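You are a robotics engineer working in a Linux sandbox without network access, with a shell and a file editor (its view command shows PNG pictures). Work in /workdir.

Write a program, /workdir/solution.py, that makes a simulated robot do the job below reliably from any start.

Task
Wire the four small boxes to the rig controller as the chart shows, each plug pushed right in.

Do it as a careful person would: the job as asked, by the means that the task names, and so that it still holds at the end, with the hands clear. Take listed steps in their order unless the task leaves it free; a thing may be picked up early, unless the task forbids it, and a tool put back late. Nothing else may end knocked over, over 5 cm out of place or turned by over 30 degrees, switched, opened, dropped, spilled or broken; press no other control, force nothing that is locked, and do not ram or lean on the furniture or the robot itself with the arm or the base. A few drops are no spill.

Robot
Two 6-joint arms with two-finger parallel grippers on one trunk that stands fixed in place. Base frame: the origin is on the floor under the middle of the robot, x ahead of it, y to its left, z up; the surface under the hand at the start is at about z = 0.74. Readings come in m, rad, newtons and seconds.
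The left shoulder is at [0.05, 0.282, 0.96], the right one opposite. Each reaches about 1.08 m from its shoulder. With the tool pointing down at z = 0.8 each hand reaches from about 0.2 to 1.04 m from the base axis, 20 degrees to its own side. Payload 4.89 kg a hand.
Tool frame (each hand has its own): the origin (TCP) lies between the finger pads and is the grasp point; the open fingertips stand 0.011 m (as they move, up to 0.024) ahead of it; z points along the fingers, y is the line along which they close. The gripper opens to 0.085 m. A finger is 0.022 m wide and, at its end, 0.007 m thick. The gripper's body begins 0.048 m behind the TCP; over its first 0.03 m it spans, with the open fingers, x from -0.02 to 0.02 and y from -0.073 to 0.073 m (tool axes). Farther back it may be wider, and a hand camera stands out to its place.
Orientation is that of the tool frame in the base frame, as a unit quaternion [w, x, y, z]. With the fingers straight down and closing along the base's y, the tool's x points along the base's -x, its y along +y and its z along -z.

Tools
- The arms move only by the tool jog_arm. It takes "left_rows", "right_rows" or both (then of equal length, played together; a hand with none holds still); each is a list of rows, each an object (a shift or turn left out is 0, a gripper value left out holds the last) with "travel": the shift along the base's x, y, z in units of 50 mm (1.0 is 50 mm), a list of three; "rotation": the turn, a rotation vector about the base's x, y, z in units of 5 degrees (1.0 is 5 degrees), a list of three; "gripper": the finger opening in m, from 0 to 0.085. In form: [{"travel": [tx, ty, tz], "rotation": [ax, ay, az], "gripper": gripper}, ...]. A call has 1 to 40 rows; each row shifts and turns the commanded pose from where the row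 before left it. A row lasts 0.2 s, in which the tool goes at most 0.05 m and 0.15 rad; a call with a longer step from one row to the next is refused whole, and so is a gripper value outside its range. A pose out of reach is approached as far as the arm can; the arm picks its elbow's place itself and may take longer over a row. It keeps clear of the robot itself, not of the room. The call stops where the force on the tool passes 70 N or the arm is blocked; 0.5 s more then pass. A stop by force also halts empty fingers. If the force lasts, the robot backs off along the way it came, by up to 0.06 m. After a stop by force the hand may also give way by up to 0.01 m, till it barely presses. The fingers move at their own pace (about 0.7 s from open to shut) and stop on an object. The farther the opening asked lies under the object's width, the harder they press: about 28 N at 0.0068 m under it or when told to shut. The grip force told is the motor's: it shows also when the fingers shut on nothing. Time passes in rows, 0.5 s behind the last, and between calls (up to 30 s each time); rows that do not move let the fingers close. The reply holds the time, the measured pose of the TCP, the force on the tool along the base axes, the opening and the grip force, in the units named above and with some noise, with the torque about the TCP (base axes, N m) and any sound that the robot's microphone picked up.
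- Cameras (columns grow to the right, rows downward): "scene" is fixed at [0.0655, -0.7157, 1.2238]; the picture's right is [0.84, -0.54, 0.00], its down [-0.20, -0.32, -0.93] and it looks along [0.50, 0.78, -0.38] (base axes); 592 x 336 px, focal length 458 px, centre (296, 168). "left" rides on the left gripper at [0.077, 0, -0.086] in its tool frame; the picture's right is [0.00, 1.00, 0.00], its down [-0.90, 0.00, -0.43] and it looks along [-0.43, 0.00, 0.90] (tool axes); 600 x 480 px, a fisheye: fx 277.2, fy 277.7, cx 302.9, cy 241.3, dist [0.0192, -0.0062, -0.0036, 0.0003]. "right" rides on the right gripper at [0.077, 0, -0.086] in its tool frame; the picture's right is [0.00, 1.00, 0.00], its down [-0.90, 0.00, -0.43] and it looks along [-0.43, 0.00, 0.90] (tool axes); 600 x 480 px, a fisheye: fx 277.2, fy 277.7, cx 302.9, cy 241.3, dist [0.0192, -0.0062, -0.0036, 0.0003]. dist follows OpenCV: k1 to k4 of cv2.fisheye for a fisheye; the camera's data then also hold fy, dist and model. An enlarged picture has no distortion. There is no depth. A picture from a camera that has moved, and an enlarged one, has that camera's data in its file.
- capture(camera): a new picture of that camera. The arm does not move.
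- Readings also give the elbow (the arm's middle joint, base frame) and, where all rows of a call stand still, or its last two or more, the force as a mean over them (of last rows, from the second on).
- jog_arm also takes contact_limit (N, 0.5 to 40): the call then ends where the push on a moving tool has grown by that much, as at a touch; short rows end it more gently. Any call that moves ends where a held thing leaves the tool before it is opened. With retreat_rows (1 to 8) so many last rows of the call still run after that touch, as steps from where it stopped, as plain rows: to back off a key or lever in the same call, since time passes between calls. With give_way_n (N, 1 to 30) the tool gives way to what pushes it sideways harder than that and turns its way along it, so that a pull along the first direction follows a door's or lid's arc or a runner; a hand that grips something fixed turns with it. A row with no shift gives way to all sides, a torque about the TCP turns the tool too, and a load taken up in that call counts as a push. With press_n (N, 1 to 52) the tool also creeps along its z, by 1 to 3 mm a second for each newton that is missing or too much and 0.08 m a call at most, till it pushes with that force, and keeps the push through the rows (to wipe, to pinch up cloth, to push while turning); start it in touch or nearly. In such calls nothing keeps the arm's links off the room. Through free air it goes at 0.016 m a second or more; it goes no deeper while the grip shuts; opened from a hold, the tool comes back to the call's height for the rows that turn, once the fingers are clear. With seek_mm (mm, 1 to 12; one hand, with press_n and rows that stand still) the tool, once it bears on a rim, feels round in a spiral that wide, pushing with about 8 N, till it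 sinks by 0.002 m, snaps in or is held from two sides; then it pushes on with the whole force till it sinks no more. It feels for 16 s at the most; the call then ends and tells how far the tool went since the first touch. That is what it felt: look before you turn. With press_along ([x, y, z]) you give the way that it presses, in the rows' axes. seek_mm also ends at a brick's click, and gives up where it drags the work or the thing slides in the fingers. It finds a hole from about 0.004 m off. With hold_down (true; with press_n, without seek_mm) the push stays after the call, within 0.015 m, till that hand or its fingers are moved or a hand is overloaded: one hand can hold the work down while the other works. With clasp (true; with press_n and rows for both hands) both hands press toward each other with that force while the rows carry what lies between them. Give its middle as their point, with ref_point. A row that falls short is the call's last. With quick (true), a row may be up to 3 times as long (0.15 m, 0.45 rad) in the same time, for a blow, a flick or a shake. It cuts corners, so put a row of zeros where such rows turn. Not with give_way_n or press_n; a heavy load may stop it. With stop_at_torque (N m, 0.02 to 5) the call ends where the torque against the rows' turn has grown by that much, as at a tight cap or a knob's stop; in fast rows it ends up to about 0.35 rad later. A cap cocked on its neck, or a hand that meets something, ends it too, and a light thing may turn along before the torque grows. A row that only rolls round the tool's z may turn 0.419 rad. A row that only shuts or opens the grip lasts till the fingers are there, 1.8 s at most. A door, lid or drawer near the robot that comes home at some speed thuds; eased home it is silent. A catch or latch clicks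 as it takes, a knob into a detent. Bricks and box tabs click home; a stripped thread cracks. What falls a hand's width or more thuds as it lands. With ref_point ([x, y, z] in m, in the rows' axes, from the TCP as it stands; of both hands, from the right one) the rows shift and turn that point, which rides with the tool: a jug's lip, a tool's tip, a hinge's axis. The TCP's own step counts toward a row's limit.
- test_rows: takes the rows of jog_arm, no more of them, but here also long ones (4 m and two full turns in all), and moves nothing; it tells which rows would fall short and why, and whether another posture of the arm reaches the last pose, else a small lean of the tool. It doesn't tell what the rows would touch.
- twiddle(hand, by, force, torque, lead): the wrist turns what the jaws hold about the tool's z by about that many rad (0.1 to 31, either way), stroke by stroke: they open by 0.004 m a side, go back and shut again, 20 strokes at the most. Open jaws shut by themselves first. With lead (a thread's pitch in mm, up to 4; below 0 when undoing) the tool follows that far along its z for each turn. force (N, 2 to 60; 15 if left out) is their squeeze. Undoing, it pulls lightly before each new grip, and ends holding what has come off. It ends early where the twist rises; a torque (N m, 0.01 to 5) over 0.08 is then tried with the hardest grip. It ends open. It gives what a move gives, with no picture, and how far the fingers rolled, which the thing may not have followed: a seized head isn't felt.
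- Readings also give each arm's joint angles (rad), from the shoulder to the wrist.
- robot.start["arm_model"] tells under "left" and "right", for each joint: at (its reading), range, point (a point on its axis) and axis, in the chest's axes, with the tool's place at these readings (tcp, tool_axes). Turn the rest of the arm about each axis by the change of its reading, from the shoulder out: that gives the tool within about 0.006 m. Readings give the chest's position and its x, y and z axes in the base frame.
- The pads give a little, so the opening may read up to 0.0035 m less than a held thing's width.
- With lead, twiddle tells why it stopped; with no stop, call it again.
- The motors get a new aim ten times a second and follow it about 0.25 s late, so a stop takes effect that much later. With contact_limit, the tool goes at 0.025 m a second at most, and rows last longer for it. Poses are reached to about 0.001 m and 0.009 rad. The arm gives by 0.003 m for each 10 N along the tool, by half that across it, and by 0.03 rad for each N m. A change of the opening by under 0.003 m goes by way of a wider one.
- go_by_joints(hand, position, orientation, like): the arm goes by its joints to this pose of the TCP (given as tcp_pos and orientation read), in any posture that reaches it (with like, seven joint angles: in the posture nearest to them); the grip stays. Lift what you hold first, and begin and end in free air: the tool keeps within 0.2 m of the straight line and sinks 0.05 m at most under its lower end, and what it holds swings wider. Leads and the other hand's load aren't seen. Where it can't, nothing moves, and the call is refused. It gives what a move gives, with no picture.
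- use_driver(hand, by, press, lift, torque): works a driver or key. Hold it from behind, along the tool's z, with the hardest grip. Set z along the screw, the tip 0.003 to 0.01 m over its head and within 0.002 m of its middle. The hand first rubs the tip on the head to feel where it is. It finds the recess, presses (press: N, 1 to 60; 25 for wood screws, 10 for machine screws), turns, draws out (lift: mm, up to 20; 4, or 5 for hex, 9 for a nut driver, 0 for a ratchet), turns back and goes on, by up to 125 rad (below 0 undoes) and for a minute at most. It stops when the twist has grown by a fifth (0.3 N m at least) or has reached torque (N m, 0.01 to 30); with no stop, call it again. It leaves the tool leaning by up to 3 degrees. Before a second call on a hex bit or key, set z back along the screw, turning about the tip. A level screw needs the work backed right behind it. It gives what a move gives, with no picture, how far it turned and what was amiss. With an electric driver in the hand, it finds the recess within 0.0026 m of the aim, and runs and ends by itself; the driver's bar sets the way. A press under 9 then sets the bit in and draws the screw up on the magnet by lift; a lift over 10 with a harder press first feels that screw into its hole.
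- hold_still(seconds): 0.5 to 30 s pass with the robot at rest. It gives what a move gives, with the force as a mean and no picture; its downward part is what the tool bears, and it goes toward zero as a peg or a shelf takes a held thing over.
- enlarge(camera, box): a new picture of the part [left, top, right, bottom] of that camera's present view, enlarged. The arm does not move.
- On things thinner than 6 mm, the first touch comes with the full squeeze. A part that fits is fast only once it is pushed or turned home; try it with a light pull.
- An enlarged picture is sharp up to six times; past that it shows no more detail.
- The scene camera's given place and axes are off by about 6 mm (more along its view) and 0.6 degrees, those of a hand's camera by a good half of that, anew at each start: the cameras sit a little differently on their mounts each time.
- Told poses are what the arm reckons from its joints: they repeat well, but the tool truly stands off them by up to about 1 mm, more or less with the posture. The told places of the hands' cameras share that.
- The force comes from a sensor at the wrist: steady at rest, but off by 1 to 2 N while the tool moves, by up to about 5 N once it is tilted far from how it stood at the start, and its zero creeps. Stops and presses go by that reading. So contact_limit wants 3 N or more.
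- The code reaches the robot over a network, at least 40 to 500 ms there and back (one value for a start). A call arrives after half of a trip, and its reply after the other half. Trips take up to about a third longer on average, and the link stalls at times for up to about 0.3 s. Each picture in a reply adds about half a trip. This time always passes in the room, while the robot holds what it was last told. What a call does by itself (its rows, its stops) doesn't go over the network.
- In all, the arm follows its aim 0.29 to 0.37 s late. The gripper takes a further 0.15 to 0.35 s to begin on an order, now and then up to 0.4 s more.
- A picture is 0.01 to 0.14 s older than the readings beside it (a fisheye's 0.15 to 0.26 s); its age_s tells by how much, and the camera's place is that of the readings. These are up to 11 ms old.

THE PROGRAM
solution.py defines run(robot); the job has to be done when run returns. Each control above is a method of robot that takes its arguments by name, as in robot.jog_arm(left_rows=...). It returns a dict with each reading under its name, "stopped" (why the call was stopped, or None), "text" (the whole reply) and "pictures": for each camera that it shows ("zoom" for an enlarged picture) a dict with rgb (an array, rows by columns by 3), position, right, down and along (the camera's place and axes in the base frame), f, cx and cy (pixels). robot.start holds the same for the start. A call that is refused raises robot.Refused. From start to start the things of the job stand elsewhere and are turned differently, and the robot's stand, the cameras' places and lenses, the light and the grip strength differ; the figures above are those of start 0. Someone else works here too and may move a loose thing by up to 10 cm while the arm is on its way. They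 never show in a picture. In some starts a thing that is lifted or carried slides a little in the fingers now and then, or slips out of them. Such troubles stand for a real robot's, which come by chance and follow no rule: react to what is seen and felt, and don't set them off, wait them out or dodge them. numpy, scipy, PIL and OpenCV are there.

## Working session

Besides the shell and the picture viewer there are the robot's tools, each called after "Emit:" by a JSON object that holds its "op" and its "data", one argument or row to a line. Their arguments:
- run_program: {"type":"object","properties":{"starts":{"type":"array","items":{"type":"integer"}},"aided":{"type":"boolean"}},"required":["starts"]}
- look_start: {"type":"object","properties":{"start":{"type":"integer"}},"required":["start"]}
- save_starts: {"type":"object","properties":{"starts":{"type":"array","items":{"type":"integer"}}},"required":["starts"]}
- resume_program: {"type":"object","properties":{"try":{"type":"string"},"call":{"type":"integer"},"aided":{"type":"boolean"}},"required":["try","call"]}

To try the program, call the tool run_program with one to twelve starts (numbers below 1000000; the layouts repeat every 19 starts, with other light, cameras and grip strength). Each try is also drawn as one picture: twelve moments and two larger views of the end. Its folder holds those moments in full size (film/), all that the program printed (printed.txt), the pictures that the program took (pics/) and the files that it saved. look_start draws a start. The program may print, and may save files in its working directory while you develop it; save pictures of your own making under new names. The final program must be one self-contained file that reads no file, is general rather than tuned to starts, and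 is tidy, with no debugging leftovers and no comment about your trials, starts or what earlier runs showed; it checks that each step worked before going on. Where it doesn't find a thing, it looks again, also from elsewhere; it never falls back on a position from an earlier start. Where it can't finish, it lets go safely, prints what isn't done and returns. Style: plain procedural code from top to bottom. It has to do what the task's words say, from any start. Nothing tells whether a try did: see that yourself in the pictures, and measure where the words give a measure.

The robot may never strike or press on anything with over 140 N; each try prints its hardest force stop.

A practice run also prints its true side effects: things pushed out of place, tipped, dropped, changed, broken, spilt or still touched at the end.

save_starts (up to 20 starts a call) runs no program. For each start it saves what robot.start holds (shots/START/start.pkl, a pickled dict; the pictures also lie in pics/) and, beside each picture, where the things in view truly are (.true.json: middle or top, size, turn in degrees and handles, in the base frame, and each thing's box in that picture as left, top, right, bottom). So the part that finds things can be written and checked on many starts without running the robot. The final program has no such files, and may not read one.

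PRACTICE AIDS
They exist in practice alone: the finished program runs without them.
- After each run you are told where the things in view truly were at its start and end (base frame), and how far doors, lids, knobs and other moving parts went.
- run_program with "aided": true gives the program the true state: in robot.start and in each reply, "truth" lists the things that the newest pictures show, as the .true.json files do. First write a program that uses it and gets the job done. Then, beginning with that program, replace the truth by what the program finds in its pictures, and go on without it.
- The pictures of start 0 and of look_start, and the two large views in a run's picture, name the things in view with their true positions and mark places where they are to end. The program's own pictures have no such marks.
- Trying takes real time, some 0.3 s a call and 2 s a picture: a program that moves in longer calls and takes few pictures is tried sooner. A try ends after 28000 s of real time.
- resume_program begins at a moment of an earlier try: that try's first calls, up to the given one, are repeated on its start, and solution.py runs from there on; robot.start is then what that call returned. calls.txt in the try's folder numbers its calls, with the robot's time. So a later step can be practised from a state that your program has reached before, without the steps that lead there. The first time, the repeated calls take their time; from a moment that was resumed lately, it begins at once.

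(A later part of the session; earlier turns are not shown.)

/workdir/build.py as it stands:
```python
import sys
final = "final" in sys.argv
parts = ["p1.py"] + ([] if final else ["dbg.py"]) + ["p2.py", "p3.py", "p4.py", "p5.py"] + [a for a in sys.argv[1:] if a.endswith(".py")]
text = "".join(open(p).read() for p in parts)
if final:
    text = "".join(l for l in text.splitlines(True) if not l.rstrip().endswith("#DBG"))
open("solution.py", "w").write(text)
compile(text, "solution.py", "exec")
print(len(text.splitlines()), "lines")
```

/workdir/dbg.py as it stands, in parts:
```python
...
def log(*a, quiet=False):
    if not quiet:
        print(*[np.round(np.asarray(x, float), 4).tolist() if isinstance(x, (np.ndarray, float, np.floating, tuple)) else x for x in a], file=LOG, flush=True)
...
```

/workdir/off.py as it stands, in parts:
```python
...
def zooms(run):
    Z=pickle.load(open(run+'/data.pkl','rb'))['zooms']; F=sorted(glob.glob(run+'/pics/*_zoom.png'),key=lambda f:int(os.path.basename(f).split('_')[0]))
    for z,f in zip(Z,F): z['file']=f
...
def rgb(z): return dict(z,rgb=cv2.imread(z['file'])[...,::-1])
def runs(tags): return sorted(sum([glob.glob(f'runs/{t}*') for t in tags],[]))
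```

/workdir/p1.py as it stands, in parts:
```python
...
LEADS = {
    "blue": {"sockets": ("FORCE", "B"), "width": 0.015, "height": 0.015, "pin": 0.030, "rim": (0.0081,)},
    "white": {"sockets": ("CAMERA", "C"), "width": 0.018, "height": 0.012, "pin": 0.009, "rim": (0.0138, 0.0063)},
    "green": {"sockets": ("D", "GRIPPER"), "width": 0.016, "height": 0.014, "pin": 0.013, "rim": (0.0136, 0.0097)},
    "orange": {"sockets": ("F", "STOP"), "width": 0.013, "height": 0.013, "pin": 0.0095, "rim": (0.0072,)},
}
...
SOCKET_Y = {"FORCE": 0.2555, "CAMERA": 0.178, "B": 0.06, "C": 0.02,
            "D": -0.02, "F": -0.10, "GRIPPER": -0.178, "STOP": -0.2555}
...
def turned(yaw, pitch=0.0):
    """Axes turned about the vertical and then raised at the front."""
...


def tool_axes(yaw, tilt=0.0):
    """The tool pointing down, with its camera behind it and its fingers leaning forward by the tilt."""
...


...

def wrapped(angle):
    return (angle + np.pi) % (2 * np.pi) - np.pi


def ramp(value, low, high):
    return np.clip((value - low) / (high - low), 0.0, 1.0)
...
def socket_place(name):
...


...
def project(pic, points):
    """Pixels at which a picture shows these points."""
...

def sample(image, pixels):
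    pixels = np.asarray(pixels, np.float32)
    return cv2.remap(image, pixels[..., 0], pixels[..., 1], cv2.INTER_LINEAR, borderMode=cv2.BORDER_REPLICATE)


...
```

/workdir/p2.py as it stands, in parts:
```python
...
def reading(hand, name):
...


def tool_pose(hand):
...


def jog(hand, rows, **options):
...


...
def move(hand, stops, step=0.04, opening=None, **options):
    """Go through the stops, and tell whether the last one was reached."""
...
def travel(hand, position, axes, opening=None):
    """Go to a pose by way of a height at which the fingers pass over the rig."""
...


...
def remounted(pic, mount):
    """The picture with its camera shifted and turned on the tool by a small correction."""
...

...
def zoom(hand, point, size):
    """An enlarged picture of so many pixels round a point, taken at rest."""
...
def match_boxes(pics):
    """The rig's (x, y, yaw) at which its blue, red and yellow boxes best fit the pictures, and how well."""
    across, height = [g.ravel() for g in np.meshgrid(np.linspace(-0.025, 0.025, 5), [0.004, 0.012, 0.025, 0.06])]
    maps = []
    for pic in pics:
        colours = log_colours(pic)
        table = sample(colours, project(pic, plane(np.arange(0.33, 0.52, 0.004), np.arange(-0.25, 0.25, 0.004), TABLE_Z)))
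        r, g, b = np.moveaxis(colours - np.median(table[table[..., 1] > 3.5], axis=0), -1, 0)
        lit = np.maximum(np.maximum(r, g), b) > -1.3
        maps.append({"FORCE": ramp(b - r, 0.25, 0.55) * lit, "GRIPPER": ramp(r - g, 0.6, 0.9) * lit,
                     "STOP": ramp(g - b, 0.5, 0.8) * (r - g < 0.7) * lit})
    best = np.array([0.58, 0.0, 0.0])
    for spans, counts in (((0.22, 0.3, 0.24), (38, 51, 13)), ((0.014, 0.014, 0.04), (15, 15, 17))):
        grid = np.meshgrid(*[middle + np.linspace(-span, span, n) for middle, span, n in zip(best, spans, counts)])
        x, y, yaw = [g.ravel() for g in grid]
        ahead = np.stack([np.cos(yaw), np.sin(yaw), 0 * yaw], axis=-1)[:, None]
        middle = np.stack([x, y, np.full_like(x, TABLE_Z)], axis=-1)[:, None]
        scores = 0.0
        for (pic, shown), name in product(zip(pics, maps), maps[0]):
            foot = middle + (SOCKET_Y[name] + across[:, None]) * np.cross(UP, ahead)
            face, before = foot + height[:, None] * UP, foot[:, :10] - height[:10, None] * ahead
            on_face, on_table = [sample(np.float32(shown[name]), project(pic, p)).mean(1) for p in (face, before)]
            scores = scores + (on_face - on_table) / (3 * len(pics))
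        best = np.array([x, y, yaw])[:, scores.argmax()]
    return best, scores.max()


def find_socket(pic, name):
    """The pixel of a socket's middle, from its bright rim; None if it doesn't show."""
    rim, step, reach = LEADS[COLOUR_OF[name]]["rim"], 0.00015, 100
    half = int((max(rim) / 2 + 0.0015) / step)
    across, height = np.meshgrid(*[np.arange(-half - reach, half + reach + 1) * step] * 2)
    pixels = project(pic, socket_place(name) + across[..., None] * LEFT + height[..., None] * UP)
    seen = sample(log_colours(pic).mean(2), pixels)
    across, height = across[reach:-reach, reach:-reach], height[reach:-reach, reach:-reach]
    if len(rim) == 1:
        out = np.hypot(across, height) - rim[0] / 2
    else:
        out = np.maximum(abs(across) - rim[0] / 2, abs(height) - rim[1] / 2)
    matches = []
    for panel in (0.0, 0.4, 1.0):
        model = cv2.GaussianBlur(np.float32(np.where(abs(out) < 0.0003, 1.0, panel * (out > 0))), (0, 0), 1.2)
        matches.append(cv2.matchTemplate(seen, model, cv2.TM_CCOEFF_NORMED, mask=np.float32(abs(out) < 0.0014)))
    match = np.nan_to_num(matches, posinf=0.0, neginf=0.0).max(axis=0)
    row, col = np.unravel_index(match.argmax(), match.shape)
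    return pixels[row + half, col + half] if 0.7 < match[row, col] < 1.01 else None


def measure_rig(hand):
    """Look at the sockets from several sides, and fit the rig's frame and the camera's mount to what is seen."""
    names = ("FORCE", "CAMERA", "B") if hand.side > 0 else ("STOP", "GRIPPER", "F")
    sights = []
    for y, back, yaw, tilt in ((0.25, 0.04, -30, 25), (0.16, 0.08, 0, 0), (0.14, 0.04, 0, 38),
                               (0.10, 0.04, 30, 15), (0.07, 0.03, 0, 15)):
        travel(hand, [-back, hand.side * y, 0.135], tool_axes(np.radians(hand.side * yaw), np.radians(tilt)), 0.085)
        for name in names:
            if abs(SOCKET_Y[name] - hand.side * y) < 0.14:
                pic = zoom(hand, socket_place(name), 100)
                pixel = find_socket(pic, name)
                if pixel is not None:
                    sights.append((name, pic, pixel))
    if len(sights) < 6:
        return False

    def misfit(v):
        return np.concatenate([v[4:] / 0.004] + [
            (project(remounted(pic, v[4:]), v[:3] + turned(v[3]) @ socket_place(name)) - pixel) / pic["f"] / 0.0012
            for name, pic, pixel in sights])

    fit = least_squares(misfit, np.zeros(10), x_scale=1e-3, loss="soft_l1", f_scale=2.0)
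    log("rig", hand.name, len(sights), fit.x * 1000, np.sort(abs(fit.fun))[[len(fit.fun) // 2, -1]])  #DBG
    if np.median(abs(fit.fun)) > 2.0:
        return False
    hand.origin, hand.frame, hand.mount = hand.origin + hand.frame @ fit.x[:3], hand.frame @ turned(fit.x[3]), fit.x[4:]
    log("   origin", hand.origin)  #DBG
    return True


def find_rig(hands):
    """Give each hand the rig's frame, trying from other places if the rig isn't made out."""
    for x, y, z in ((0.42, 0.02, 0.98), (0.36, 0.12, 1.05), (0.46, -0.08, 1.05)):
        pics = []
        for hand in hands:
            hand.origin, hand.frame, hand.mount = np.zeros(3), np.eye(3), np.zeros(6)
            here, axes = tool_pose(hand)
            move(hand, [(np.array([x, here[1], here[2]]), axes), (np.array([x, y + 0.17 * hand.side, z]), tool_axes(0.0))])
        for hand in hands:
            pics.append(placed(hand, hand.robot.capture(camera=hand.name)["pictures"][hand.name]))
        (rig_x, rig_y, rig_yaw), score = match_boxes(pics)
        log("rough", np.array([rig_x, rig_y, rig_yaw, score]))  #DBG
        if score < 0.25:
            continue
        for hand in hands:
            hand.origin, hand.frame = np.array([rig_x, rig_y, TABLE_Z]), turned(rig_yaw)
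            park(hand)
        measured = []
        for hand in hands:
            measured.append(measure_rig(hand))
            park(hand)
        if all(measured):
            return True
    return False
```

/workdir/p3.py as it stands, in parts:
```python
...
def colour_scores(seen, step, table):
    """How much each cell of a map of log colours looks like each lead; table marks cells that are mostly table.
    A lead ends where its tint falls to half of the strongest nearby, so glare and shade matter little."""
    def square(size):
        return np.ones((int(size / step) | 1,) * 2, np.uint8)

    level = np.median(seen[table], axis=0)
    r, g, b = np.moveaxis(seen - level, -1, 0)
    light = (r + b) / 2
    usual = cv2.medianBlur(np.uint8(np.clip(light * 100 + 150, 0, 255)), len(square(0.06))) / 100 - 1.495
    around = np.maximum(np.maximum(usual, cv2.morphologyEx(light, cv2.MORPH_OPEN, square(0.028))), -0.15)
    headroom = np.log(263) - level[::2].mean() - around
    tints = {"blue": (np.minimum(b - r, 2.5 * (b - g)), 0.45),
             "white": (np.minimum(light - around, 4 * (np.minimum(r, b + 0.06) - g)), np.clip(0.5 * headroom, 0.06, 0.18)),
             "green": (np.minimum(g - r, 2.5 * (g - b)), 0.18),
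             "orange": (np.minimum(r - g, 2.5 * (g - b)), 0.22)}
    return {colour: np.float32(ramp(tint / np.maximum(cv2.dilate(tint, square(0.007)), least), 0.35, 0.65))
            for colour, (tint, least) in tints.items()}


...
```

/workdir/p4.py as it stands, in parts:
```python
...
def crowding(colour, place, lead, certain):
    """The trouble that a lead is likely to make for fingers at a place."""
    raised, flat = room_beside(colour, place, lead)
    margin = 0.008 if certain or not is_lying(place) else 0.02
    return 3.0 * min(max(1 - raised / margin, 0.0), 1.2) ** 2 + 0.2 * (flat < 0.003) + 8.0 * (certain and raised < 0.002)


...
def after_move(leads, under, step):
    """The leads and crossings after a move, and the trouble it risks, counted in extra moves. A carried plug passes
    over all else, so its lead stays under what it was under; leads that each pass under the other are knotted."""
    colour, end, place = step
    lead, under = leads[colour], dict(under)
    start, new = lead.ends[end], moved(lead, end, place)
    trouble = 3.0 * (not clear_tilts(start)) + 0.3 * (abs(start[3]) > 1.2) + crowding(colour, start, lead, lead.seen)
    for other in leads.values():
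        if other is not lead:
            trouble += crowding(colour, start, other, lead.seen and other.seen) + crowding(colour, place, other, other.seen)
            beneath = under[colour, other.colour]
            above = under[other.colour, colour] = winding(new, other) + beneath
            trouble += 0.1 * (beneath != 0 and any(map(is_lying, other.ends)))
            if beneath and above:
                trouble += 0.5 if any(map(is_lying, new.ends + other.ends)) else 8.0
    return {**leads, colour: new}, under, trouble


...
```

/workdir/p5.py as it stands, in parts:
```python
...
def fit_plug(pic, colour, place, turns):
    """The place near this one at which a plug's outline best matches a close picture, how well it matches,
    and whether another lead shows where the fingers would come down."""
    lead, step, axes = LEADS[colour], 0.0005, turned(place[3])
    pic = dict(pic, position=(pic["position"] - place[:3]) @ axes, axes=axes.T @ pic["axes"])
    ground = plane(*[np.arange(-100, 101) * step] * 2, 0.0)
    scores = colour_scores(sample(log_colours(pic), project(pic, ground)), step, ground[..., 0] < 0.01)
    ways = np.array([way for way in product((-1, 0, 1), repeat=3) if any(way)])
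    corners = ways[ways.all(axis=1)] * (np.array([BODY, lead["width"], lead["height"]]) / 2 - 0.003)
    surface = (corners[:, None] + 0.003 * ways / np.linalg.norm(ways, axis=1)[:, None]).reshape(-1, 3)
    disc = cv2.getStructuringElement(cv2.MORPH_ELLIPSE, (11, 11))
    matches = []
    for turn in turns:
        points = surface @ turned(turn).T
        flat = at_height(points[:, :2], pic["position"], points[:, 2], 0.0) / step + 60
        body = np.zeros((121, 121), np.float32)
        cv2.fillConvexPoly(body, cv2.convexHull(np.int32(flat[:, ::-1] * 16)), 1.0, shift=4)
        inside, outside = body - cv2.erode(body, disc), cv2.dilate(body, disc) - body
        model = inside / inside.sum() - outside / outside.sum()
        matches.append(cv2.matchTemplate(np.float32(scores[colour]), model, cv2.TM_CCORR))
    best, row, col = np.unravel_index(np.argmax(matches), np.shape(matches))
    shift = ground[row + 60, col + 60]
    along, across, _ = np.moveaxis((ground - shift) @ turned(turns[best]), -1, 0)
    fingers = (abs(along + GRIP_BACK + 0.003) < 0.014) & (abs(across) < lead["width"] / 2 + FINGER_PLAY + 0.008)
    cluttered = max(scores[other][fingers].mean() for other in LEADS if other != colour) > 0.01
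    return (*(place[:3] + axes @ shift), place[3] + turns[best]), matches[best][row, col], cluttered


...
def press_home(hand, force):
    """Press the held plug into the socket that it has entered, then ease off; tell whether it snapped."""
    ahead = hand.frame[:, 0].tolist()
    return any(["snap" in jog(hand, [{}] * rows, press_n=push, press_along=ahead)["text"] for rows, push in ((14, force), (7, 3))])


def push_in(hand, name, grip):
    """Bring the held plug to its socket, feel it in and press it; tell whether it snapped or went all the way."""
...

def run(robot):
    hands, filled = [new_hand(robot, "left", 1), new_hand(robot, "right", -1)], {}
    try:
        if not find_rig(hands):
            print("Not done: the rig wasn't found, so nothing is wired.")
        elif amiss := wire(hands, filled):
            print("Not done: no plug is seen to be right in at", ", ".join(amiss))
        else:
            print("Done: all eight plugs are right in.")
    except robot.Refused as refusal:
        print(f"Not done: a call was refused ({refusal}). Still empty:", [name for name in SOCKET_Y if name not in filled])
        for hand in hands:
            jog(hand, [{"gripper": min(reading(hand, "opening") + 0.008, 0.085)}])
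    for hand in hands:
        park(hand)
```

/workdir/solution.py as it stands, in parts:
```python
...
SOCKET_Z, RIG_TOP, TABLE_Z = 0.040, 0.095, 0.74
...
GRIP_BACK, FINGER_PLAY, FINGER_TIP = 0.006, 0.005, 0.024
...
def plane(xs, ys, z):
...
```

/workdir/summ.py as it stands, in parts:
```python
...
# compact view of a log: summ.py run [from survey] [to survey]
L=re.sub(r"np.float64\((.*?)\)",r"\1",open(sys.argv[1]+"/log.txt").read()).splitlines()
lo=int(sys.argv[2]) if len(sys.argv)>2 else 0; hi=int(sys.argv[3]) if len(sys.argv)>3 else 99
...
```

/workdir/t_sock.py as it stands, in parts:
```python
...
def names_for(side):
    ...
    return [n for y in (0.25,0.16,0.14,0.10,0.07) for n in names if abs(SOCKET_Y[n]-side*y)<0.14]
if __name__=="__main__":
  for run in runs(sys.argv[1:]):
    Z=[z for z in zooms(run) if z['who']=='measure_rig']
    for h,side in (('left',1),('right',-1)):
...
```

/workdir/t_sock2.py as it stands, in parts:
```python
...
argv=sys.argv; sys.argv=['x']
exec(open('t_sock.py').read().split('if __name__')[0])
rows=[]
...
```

```bash
cd /workdir && mkdir -p old/v14 && cp p?.py dbg.py old/v14/ && python - <<'EOF'
import re
p1=open('p1.py').read()
p1=p1.replace('''def sample(image, pixels):''','''def reframed(pic, origin, yaw):
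    """The picture with its camera's place and axes in a frame that is shifted, and turned about the vertical."""
    axes = turned(yaw)
    return dict(pic, position=(pic["position"] - origin) @ axes, axes=axes.T @ pic["axes"])


def sample(image, pixels):''')
open('p1.py','w').write(p1)
p2=open('p2.py').read()
a=p2.index('def measure_rig(hand):'); b=p2.index('def find_rig(hands):')
p2=p2[:a]+'''def fit_rig(pics):
    """Corrections to the rig's place, its yaw and the camera's mount that fit pictures of named sockets, or None.
    Each fit tells better where to seek the sockets for the next."""
    def corrected(pic, fix):
        return reframed(remounted(pic, fix[4:]), fix[:3], fix[3])

    def misfit(fix):
        misses = [(project(corrected(pic, fix), socket_place(name)) - pixel) / pic["f"] for name, pic, pixel in sights]
        return np.r_[fix[4:] / 0.004, np.ravel(misses) / 0.0012]

    best = np.r_[-0.004, np.zeros(9)]
    for least in (2, 4, 7):
        sights = [(name, pic, pixel) for name, pic in pics if (pixel := find_socket(corrected(pic, best), name)) is not None]
        if len(sights) < least:
            return None
        best = least_squares(misfit, best, x_scale=1e-3, loss="soft_l1", f_scale=2.0).x
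        log("rig", len(sights), best * 1000, np.median(abs(misfit(best))), abs(misfit(best)).max())  #DBG
    return best if np.median(abs(misfit(best))) < 2.0 else None


def measure_rig(hand):
    """Look at the sockets from several sides and correct the hand's frame and mount; tell whether that worked."""
    names, pics = ("FORCE", "CAMERA", "B") if hand.side > 0 else ("STOP", "GRIPPER", "F"), []
    for y, back, yaw, tilt in ((0.25, 0.04, -30, 25), (0.16, 0.08, 0, 0), (0.14, 0.04, 0, 38),
                               (0.10, 0.04, 30, 15), (0.07, 0.03, 0, 15)):
        travel(hand, [-back, hand.side * y, 0.135], tool_axes(np.radians(hand.side * yaw), np.radians(tilt)), 0.085)
        pics += [(name, zoom(hand, socket_place(name), 100)) for name in names if abs(SOCKET_Y[name] - hand.side * y) < 0.14]
    fix = fit_rig(pics)
    if fix is not None:
        hand.origin, hand.frame, hand.mount = hand.origin + hand.frame @ fix[:3], hand.frame @ turned(fix[3]), fix[4:]
        log("   origin", hand.origin)  #DBG
    return fix is not None


'''+p2[b:]
open('p2.py','w').write(p2)
p5=open('p5.py').read()
p5=p5.replace('''    lead, step, axes = LEADS[colour], 0.0005, turned(place[3])
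    pic = dict(pic, position=(pic["position"] - place[:3]) @ axes, axes=axes.T @ pic["axes"])
''','''    lead, step, pic = LEADS[colour], 0.0005, reframed(pic, place[:3], place[3])
''').replace('return (*(place[:3] + axes @ shift), place[3]','return (*(place[:3] + turned(place[3]) @ shift), place[3]')
open('p5.py','w').write(p5)
EOF
cat > t_rig.py <<'EOF'
import sys
tags=sys.argv[1:]
exec(open('t_sock.py').read().split('if __name__')[0])
import io
from multiprocessing import Pool
def job(run):
    global LOG
    Z=[z for z in zooms(run) if z['who']=='measure_rig']
    res=[];txt=[]
    for h,side in (('left',1),('right',-1)):
        LOG=io.StringIO()
        zs=[z for z in Z if z['hand']==h]; ns=names_for(side)
        t=time.process_time()
        f=fit_rig([(n,rgb(z)) for z,n in zip(zs,ns)])
        L=LOG.getvalue().strip().split('\n')
        res.append(f); txt.append('/'.join(l.split()[1] for l in L)+' '+' '.join(L[-1].split()[-2:])+' %.1fs'%(time.process_time()-t))
    old=[eval(l[l.index('['):l.index(']')+1]) for l in open(run+'/log.txt') if l.startswith('rig')]
    d=lambda a,b:np.round(np.subtract(a,b)[:4],1).tolist()
    return '%s %s | L-R new %s old %s'%(run[5:],txt,d(res[0]*1000,res[1]*1000),d(old[0],old[1]))
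cv2.setNumThreads(1)
with Pool(4) as p:
    for r in p.imap(job,runs(tags)): print(r)
EOF
nproc; python t_rig.py 009 012 014
```

```text
2
009_start1 ['10/10/10 0.3196 2.0623 1.9s', '11/11/11 0.3083 1.5669 1.8s'] | L-R new [1.1, -0.1, -0.2, -2.6] old [1.1, -0.1, -0.1, -1.8]
009_start10 ['10/10/10 0.6104 2.0689 1.9s', '11/11/11 0.3176 1.0907 1.8s'] | L-R new [1.7, -1.7, 0.3, -3.1] old [1.4, -1.4, -0.3, -5.0]
009_start11 ['10/10/10 0.4606 2.3215 1.8s', '11/11/11 0.3792 1.1918 1.8s'] | L-R new [-1.8, 0.8, -0.7, 1.9] old [-1.8, 0.8, -0.5, 1.7]
009_start12 ['10/10/10 0.3868 1.4314 1.9s', '11/11/11 0.3415 1.8512 1.8s'] | L-R new [-0.9, -2.5, 1.7, -2.9] old [-1.0, -2.5, 1.5, -2.9]
009_start13 ['10/10/10 0.3906 1.7406 1.7s', '11/11/11 0.3686 1.9602 1.6s'] | L-R new [-2.1, 0.0, -0.8, -4.3] old [-2.3, 0.1, -0.8, -4.5]
009_start2 ['10/10/10 0.4447 1.7516 1.7s', '11/11/11 0.3467 1.657 1.6s'] | L-R new [0.4, -1.7, 0.2, -3.2] old [0.3, -1.6, 0.1, -3.4]
009_start3 ['10/10/10 0.4418 1.9181 1.7s', '11/11/11 0.2168 1.2253 1.6s'] | L-R new [-1.1, -0.6, -0.4, -0.8] old [-1.4, -0.6, -0.7, -1.1]
009_start5 ['10/10/10 0.38 1.0922 1.7s', '11/11/11 0.3623 2.7706 1.6s'] | L-R new [0.5, 2.6, -0.6, -4.8] old [0.4, 2.4, -0.7, -3.7]
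009_start6 ['10/10/10 0.3244 1.2386 1.8s', '11/11/11 0.1902 0.9479 1.8s'] | L-R new [1.5, 0.1, -1.0, -0.5] old [1.5, 0.1, -0.7, -0.3]
009_start7 ['10/10/10 0.5145 2.0706 1.8s', '11/11/11 0.4469 1.679 1.8s'] | L-R new [-0.2, 0.5, 0.2, 2.2] old [-0.3, 0.5, 0.3, 2.6]
009_start8 ['10/10/10 0.438 1.2649 1.8s', '11/11/11 0.3467 1.1467 1.8s'] | L-R new [-2.9, -0.8, 0.1, -1.3] old [-2.7, -0.8, 0.1, -0.3]
009_start9 ['10/10/10 0.4122 1.4167 1.9s', '11/11/11 0.4025 1.7512 1.8s'] | L-R new [-1.5, 0.0, -0.0, -2.6] old [-1.4, 0.1, 0.1, -2.4]
012_start38 ['10/10/10 0.3246 1.1839 1.9s', '8/11/11 0.5333 2.3634 1.8s'] | L-R new [1.7, 0.0, -0.4, -0.3] old [1.7, 0.1, -0.4, -0.3]
012_start42 ['10/10/10 0.3088 1.4775 1.9s', '7/11/11 0.2108 2.3243 1.8s'] | L-R new [-1.8, 1.5, -0.5, -3.3] old [-1.9, 1.4, -0.3, -1.5]
012_start43 ['10/10/10 0.2629 1.3305 1.9s', '11/11/11 0.5486 1.9989 1.8s'] | L-R new [-1.3, 1.5, -0.8, -3.5] old [-1.4, 1.7, -1.1, -4.4]
012_start44 ['10/10/10 0.3617 1.9384 1.9s', '11/11/11 0.3516 1.7572 1.8s'] | L-R new [2.0, -0.9, 0.0, -2.3] old [1.7, -0.9, -0.4, -2.9]
012_start49 ['10/10/10 0.4557 1.8121 1.8s', '11/11/11 0.2368 2.2277 1.6s'] | L-R new [-0.3, -0.5, 0.5, -1.1] old [-0.3, -0.6, 0.5, -0.1]
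012_start50 ['5/10/10 0.2572 1.1789 1.7s', '11/11/11 0.4082 1.3477 1.6s'] | L-R new [3.1, 0.8, 1.2, -6.7] old [3.1, 1.1, 1.2, -7.0]
012_start51 ['10/10/10 0.369 1.5553 1.7s', '11/11/11 0.3375 1.2006 1.6s'] | L-R new [0.0, 1.5, 0.1, -3.7] old [0.2, 1.4, 0.4, -3.1]
012_start52 ['10/10/10 0.4145 1.3333 1.7s', '11/11/11 0.2946 1.0368 1.6s'] | L-R new [0.7, -1.6, -0.1, -0.0] old [0.9, -1.5, -0.0, -1.0]
012_start53 ['10/10/10 0.4054 1.3975 1.7s', '8/11/11 0.3529 2.5355 1.7s'] | L-R new [0.5, 0.2, -0.2, -1.7] old [0.4, 0.3, -0.5, -1.7]
012_start54 ['10/10/10 0.2951 1.6256 1.7s', '11/11/11 0.2755 1.1613 1.7s'] | L-R new [-1.2, 0.8, 0.1, -2.8] old [-1.3, 1.0, 0.1, -3.9]
012_start55 ['10/10/10 0.1483 1.0002 1.7s', '10/11/11 0.3062 1.9072 1.6s'] | L-R new [1.4, -1.1, -0.2, 0.0] old [1.7, -1.0, -0.2, -0.0]
012_start56 ['10/10/10 0.262 0.778 1.7s', '11/11/11 0.2302 1.1878 1.7s'] | L-R new [0.6, -2.9, -1.4, -4.4] old [0.5, -2.9, -1.6, -4.7]
014_start1001 ['10/10/10 0.4993 2.04 1.7s', '11/11/11 0.4963 1.598 1.6s'] | L-R new [1.3, 0.8, -0.2, -2.9] old [1.0, 0.8, -0.6, -3.4]
014_start1002 ['10/10/10 0.3778 1.3593 1.7s', '11/11/11 0.417 1.4741 1.6s'] | L-R new [-0.4, -0.2, 1.2, -2.1] old [-0.7, -0.3, 1.0, -1.5]
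014_start1003 ['10/10/10 0.3059 2.9277 1.7s', '11/11/11 0.3031 1.9379 1.6s'] | L-R new [1.0, 2.9, 1.4, -1.6] old [0.8, 2.9, 1.3, -1.7]
014_start1004 ['9/10/10 0.4045 2.095 1.7s', '11/11/11 0.2726 1.4801 1.6s'] | L-R new [-0.1, 0.9, -1.0, -1.8] old [0.3, 0.5, -1.4, -0.0]
014_start1005 ['10/10/10 0.3192 1.3112 1.6s', '11/11/11 0.4276 1.9607 1.6s'] | L-R new [1.8, -0.2, 0.8, -1.6] old [2.0, -0.3, 0.9, -1.3]
014_start1006 ['10/10/10 0.5325 2.3139 1.7s', '11/11/11 0.3051 1.249 1.7s'] | L-R new [-0.4, -1.6, -0.2, 0.2] old [-0.3, -1.7, -0.3, 1.8]
014_start1007 ['10/10/10 0.3674 1.085 1.7s', '11/11/11 0.3839 1.5842 1.7s'] | L-R new [1.1, -0.2, -0.5, -2.0] old [1.2, -0.2, -0.4, -2.6]
014_start1008 ['10/10/10 0.3559 1.9022 1.7s', '11/11/11 0.339 1.7557 1.7s'] | L-R new [1.9, 0.6, 0.8, -4.0] old [1.9, 0.6, 0.5, -4.3]
014_start1009 ['10/10/10 0.509 1.7442 1.7s', '11/11/11 0.6338 2.0825 1.8s'] | L-R new [1.1, -0.8, -1.3, -4.0] old [1.0, -0.9, -0.9, -2.9]
014_start1010 ['10/10/10 0.5155 1.4847 1.9s', '11/11/11 0.4255 1.4462 1.8s'] | L-R new [0.8, -1.5, 0.3, -2.2] old [0.7, -1.5, 0.1, -1.9]
014_start1011 ['10/10/10 0.4916 1.3711 1.9s', '11/11/11 0.2005 1.443 1.7s'] | L-R new [0.3, 1.3, 0.2, -1.0] old [0.1, 2.1, -0.4, -3.2]
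014_start1012 ['10/10/10 0.2402 1.7938 1.8s', '11/11/11 0.3165 1.7768 1.8s'] | L-R new [-1.4, -2.0, -0.9, -2.1] old [-1.2, -2.2, -2.0, -0.8]
```

```bash
cd /workdir && python - <<'EOF'
p2=open('p2.py').read()
p2=p2.replace('["rim"], 0.00015, 100','["rim"], 0.00015, 135').replace('best = np.r_[-0.004, np.zeros(9)]','best = np.zeros(10)')
open('p2.py','w').write(p2)
p5=open('p5.py').read()
p5=p5.replace('''        for hand in hands:
            jog(hand, [{"gripper": min(reading(hand, "opening") + 0.008, 0.085)}])
''','''        for hand in hands:
            give_up(hand)
''').replace('''def run(robot):''','''def give_up(hand):
    """Lower whatever the hand holds until it rests, and open."""
    if reading(hand, "grasp_force") > 5:
        here, axes = tool_pose(hand)
        move(hand, [(np.r_[here[:2], FINGER_TIP + 0.003], axes)], step=0.01, contact_limit=4)
        jog(hand, [{"gripper": reading(hand, "opening") + 0.008}])


def run(robot):''')
open('p5.py','w').write(p5)
EOF
python t_rig.py 009 012 014 | cut -c1-140; python build.py final; awk 'length>120{print FILENAME": "FNR": "length}' solution.py; python -m pyflakes solution.py; grep -n "log(\|DBG\|tag(\|err(" solution.py
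```

```text
009_start1 ['10/10/10 0.3373 2.0491 2.5s', '11/11/11 0.3531 1.6532 2.4s'] | L-R new [1.2, -0.1, 0.0, -2.7] old [1.1, -0.1, -0.1, -1.8]
009_start10 ['9/10/10 0.5436 1.8073 2.4s', '11/11/11 0.3329 1.3249 2.4s'] | L-R new [1.7, -1.6, 0.3, -3.4] old [1.4, -1.4, -0.3, -5.0]
009_start11 ['10/10/10 0.4996 2.0062 2.4s', '11/11/11 0.398 1.1736 2.4s'] | L-R new [-1.7, 0.8, -0.6, 2.2] old [-1.8, 0.8, -0.5, 1.7]
009_start12 ['10/10/10 0.3215 1.395 2.5s', '11/11/11 0.2622 1.5471 2.4s'] | L-R new [-0.8, -2.5, 1.7, -3.3] old [-1.0, -2.5, 1.5, -2.9]
009_start13 ['10/10/10 0.401 1.5914 2.4s', '11/11/11 0.2966 2.1814 2.4s'] | L-R new [-2.3, 0.0, -1.1, -4.1] old [-2.3, 0.1, -0.8, -4.5]
009_start2 ['10/10/10 0.5543 1.8454 2.3s', '11/11/11 0.3146 1.6131 2.4s'] | L-R new [0.2, -1.7, 0.0, -3.4] old [0.3, -1.6, 0.1, -3.4]
009_start3 ['10/10/10 0.487 2.0836 2.3s', '11/11/11 0.2439 1.3072 2.4s'] | L-R new [-1.2, -0.7, -0.5, -1.0] old [-1.4, -0.6, -0.7, -1.1]
009_start5 ['10/10/10 0.42 1.2002 2.4s', '11/11/11 0.3149 2.8391 2.4s'] | L-R new [0.7, 2.6, -0.6, -4.5] old [0.4, 2.4, -0.7, -3.7]
009_start6 ['10/10/10 0.3849 1.151 2.4s', '11/11/11 0.2272 1.0545 2.4s'] | L-R new [1.5, -0.0, -1.0, 0.2] old [1.5, 0.1, -0.7, -0.3]
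009_start7 ['10/10/10 0.4553 1.8464 2.4s', '11/11/11 0.462 1.7264 2.5s'] | L-R new [-0.2, 0.6, 0.1, 1.7] old [-0.3, 0.5, 0.3, 2.6]
009_start8 ['10/10/10 0.3517 1.3343 2.3s', '11/11/11 0.28 1.1675 2.4s'] | L-R new [-2.7, -0.7, 0.1, -1.9] old [-2.7, -0.8, 0.1, -0.3]
009_start9 ['10/10/10 0.3879 1.3915 2.4s', '11/11/11 0.469 1.7585 2.5s'] | L-R new [-1.6, 0.1, -0.1, -2.6] old [-1.4, 0.1, 0.1, -2.4]
012_start38 ['10/10/10 0.4495 1.2155 2.5s', '11/11/11 0.5447 2.3404 2.4s'] | L-R new [1.6, 0.0, -0.3, -1.2] old [1.7, 0.1, -0.4, -0.3]
012_start42 ['10/10/10 0.2572 1.5866 2.5s', '11/11/11 0.239 2.2799 2.4s'] | L-R new [-1.9, 1.3, -0.3, -2.8] old [-1.9, 1.4, -0.3, -1.5]
012_start43 ['10/10/10 0.2981 1.4481 2.4s', '11/11/11 0.5355 2.0457 2.5s'] | L-R new [-1.3, 1.7, -1.1, -4.2] old [-1.4, 1.7, -1.1, -4.4]
012_start44 ['9/10/10 0.3722 1.9455 2.5s', '11/11/11 0.3231 1.877 2.5s'] | L-R new [2.2, -1.0, 0.2, -2.2] old [1.7, -0.9, -0.4, -2.9]
012_start49 ['10/10/10 0.4435 1.8267 2.4s', '11/11/11 0.2588 1.8831 2.1s'] | L-R new [-0.1, -0.6, 0.5, -0.7] old [-0.3, -0.6, 0.5, -0.1]
012_start50 ['10/10/10 0.3897 1.1661 2.4s', '11/11/11 0.4068 1.2422 2.1s'] | L-R new [3.1, 0.9, 1.3, -7.2] old [3.1, 1.1, 1.2, -7.0]
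012_start51 ['10/10/10 0.2219 1.4247 2.3s', '11/11/11 0.3088 1.3492 2.1s'] | L-R new [0.1, 1.5, 0.3, -3.1] old [0.2, 1.4, 0.4, -3.1]
012_start52 ['10/10/10 0.4971 1.2725 2.3s', '11/11/11 0.3928 1.1309 2.1s'] | L-R new [0.8, -1.6, 0.1, -1.2] old [0.9, -1.5, -0.0, -1.0]
012_start53 ['10/10/10 0.3979 1.3811 2.1s', '11/11/11 0.3109 2.5476 2.1s'] | L-R new [0.5, 0.2, -0.2, -2.1] old [0.4, 0.3, -0.5, -1.7]
012_start54 ['10/10/10 0.3244 1.6963 2.1s', '11/11/11 0.3641 1.2893 2.1s'] | L-R new [-1.3, 1.0, -0.0, -3.6] old [-1.3, 1.0, 0.1, -3.9]
012_start55 ['10/10/10 0.2585 0.9182 2.1s', '11/11/11 0.2773 1.9492 2.1s'] | L-R new [1.7, -1.0, -0.1, -0.1] old [1.7, -1.0, -0.2, -0.0]
012_start56 ['10/10/10 0.2816 0.8487 2.1s', '11/11/11 0.3091 1.3112 2.1s'] | L-R new [0.6, -2.8, -1.4, -5.0] old [0.5, -2.9, -1.6, -4.7]
014_start1001 ['10/10/10 0.4464 2.1539 2.1s', '11/11/11 0.4508 1.707 2.1s'] | L-R new [1.2, 0.7, -0.2, -3.1] old [1.0, 0.8, -0.6, -3.4]
014_start1002 ['10/10/10 0.3398 1.3543 2.1s', '11/11/11 0.4248 1.6727 2.1s'] | L-R new [-0.7, -0.3, 1.0, -1.8] old [-0.7, -0.3, 1.0, -1.5]
014_start1003 ['10/10/10 0.2621 2.9331 2.1s', '11/11/11 0.3705 1.8472 2.0s'] | L-R new [0.9, 3.0, 1.5, -2.1] old [0.8, 2.9, 1.3, -1.7]
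014_start1004 ['9/10/10 0.4132 2.1002 2.1s', '11/11/11 0.3311 1.4678 2.0s'] | L-R new [0.1, 0.9, -0.8, -2.3] old [0.3, 0.5, -1.4, -0.0]
014_start1005 ['10/10/10 0.3134 1.1982 2.0s', '11/11/11 0.446 1.8532 1.9s'] | L-R new [1.8, -0.2, 1.0, -1.3] old [2.0, -0.3, 0.9, -1.3]
014_start1006 ['10/10/10 0.5191 1.8961 2.0s', '11/11/11 0.3751 1.2967 1.8s'] | L-R new [-0.4, -1.6, -0.4, 0.5] old [-0.3, -1.7, -0.3, 1.8]
014_start1007 ['10/10/10 0.2213 1.0847 2.0s', '11/11/11 0.343 1.6199 1.8s'] | L-R new [1.0, -0.2, -0.5, -2.8] old [1.2, -0.2, -0.4, -2.6]
014_start1008 ['9/10/10 0.4972 1.9235 2.1s', '11/11/11 0.3296 1.7444 1.9s'] | L-R new [1.8, 0.7, 0.9, -4.8] old [1.9, 0.6, 0.5, -4.3]
014_start1009 ['10/10/10 0.493 2.0226 1.8s', '11/11/11 0.5454 1.9247 1.8s'] | L-R new [1.2, -0.9, -1.0, -4.0] old [1.0, -0.9, -0.9, -2.9]
014_start1010 ['10/10/10 0.4833 1.7068 1.8s', '11/11/11 0.4936 1.4049 1.9s'] | L-R new [0.6, -1.5, -0.0, -2.4] old [0.7, -1.5, 0.1, -1.9]
014_start1011 ['10/10/10 0.478 1.1863 1.9s', '11/11/11 0.2869 1.4842 1.8s'] | L-R new [0.2, 1.3, 0.4, -1.4] old [0.1, 2.1, -0.4, -3.2]
014_start1012 ['10/10/10 0.275 1.7513 1.9s', '10/11/11 0.3371 1.6979 1.8s'] | L-R new [-1.4, -2.0, -0.8, -2.2] old [-1.2, -2.2, -2.0, -0.8]
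892 lines
solution.py: 205: 122
solution.py: 259: 125
solution.py: 272: 125
solution.py: 286: 123
solution.py: 332: 123
solution.py: 576: 121
solution.py: 594: 124
solution.py: 756: 131
solution.py: 888: 123
106:    return np.log(cv2.GaussianBlur(pic["rgb"].astype(np.float32), (0, 0), 0.7) + 8.0)
330:    headroom = np.log(263) - level[::2].mean() - around
python3.13: No module named pyflakes
```

```bash
cd /workdir && python - <<'EOF'
def sub(f, pairs):
    t=open(f).read()
    for a,b in pairs:
        assert t.count(a)==1,(f,a,t.count(a))
        t=t.replace(a,b)
    open(f,'w').write(t)
sub('p2.py',[
('''        table = sample(colours, project(pic, plane(np.arange(0.33, 0.52, 0.004), np.arange(-0.25, 0.25, 0.004), TABLE_Z)))
''','''        table = sample(colours, project(pic, ground))
'''),
('''    maps = []
    for pic in pics:
''','''    ground, maps = plane(np.arange(0.33, 0.52, 0.004), np.arange(-0.25, 0.25, 0.004), TABLE_Z), []
    for pic in pics:
'''),
('''        sights = [(name, pic, pixel) for name, pic in pics if (pixel := find_socket(corrected(pic, best), name)) is not None]
''','''        sights = [(name, pic, find_socket(corrected(pic, best), name)) for name, pic in pics]
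        sights = [sight for sight in sights if sight[2] is not None]
'''),
('''        pics += [(name, zoom(hand, socket_place(name), 100)) for name in names if abs(SOCKET_Y[name] - hand.side * y) < 0.14]
''','''        for name in names:
            if abs(SOCKET_Y[name] - hand.side * y) < 0.14:
                pics.append((name, zoom(hand, socket_place(name), 100)))
'''),
('''            move(hand, [(np.array([x, here[1], here[2]]), axes), (np.array([x, y + 0.17 * hand.side, z]), tool_axes(0.0))])
''','''            move(hand, [(np.r_[x, here[1:]], axes), (np.array([x, y + 0.17 * hand.side, z]), tool_axes(0.0))])
'''),
])
sub('p3.py',[
('''    headroom = np.log(263) - level[::2].mean() - around
''','''    least_light = np.clip(0.5 * (np.log(263) - level[::2].mean() - around), 0.06, 0.18)
'''),
('''- g)), np.clip(0.5 * headroom, 0.06, 0.18)),''','''- g)), least_light),'''),
])
sub('p4.py',[
('''    return 3.0 * min(max(1 - raised / margin, 0.0), 1.2) ** 2 + 0.2 * (flat < 0.003) + 8.0 * (certain and raised < 0.002)
''','''    closeness = min(max(1 - raised / margin, 0.0), 1.2)
    return 3.0 * closeness ** 2 + 0.2 * (flat < 0.003) + 8.0 * (certain and raised < 0.002)
'''),
('''            trouble += crowding(colour, start, other, lead.seen and other.seen) + crowding(colour, place, other, other.seen)
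''','''            trouble += crowding(colour, start, other, lead.seen and other.seen)
            trouble += crowding(colour, place, other, other.seen)
'''),
])
sub('p5.py',[
('''    ahead = hand.frame[:, 0].tolist()
    return any(["snap" in jog(hand, [{}] * rows, press_n=push, press_along=ahead)["text"] for rows, push in ((14, force), (7, 3))])
''','''    ahead = hand.frame[:, 0].tolist()
    pressed = jog(hand, [{}] * 14, press_n=force, press_along=ahead)
    eased = jog(hand, [{}] * 7, press_n=3, press_along=ahead)
    return "snap" in pressed["text"] + eased["text"]
'''),
('''        print(f"Not done: a call was refused ({refusal}). Still empty:", [name for name in SOCKET_Y if name not in filled])
''','''        empty = [name for name in SOCKET_Y if name not in filled]
        print(f"Not done: a call was refused ({refusal}). Sockets still empty:", ", ".join(empty))
'''),
])
EOF
python build.py final; awk 'length>120{print FILENAME": "FNR": "length}' solution.py
python - <<'EOF'
import ast,collections,re
src=open('/workdir/solution.py').read(); T=ast.parse(src)
loads=collections.Counter(n.id for n in ast.walk(T) if isinstance(n,ast.Name) and isinstance(n.ctx,ast.Load))
defs=[]
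for n in T.body:
    if isinstance(n,(ast.FunctionDef,ast.ClassDef)): defs.append(n.name)
    elif isinstance(n,(ast.Import,ast.ImportFrom)): defs+=[a.asname or a.name for a in n.names]
    elif isinstance(n,ast.Assign): defs+=[m.id for t in n.targets for m in ast.walk(t) if isinstance(m,ast.Name)]
print('unused globals',[d for d in defs if not loads[d]])
import builtins
for f in T.body:
    if isinstance(f,ast.FunctionDef):
        st={n.id for n in ast.walk(f) if isinstance(n,ast.Name) and isinstance(n.ctx,ast.Store)}|{a.arg for n in ast.walk(f) if isinstance(n,ast.arguments) for a in n.args+([n.kwarg] if n.kwarg else [])}|{n.name for n in ast.walk(f) if isinstance(n,(ast.FunctionDef,ast.ExceptHandler)) and n is not f}
        ld={n.id for n in ast.walk(f) if isinstance(n,ast.Name) and isinstance(n.ctx,ast.Load)}
        un=st-ld-{'_'}; miss=ld-st-set(defs)-set(dir(builtins))
        if un or miss: print(f.name,'unused',un,'undefined',miss)
EOF
grep -n -B3 '^# ---' solution.py | head -50
```

```text
900 lines
unused globals ['wrapped']
37-AHEAD, LEFT, UP = np.eye(3)
38-
39-
40:# ---------------------------------------------------------------- geometry and pictures
--
111-    return eye[:2] + (points - eye[:2]) * np.asarray((eye[2] - height) / (eye[2] - seen_at))[..., None]
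112-
113-
114:# ---------------------------------------------------------------- moving and looking
--
194-    return placed(hand, reply["pictures"]["zoom"])
195-
196-
197:# ---------------------------------------------------------------- finding the rig
--
304-    return False
305-
306-
307:# ---------------------------------------------------------------- seeing the leads from above
--
506-    return max(views, key=lambda view: sum(2 + lead.seen for lead in view[0].values()))
507-
508-
509:# ---------------------------------------------------------------- planning the next move
--
650-    return None
651-
652-
653:# ---------------------------------------------------------------- handling a plug
--
826-        note_socket(hand, name, filled, 0.0)
827-
828-
829:# ---------------------------------------------------------------- the job
```

```bash
cd /workdir && python - <<'EOF'
t=open('p1.py').read()
w='''def wrapped(angle):
    return (angle + np.pi) % (2 * np.pi) - np.pi


'''
assert w in t
open('p1.py','w').write(t.replace(w,''))
d=open('dbg.py').read()
open('dbg.py','w').write(d+w.rstrip()+'\n')
EOF
python build.py && python build.py final && cp solution.py old/final_a.py
```

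```text
964 lines
896 lines
```

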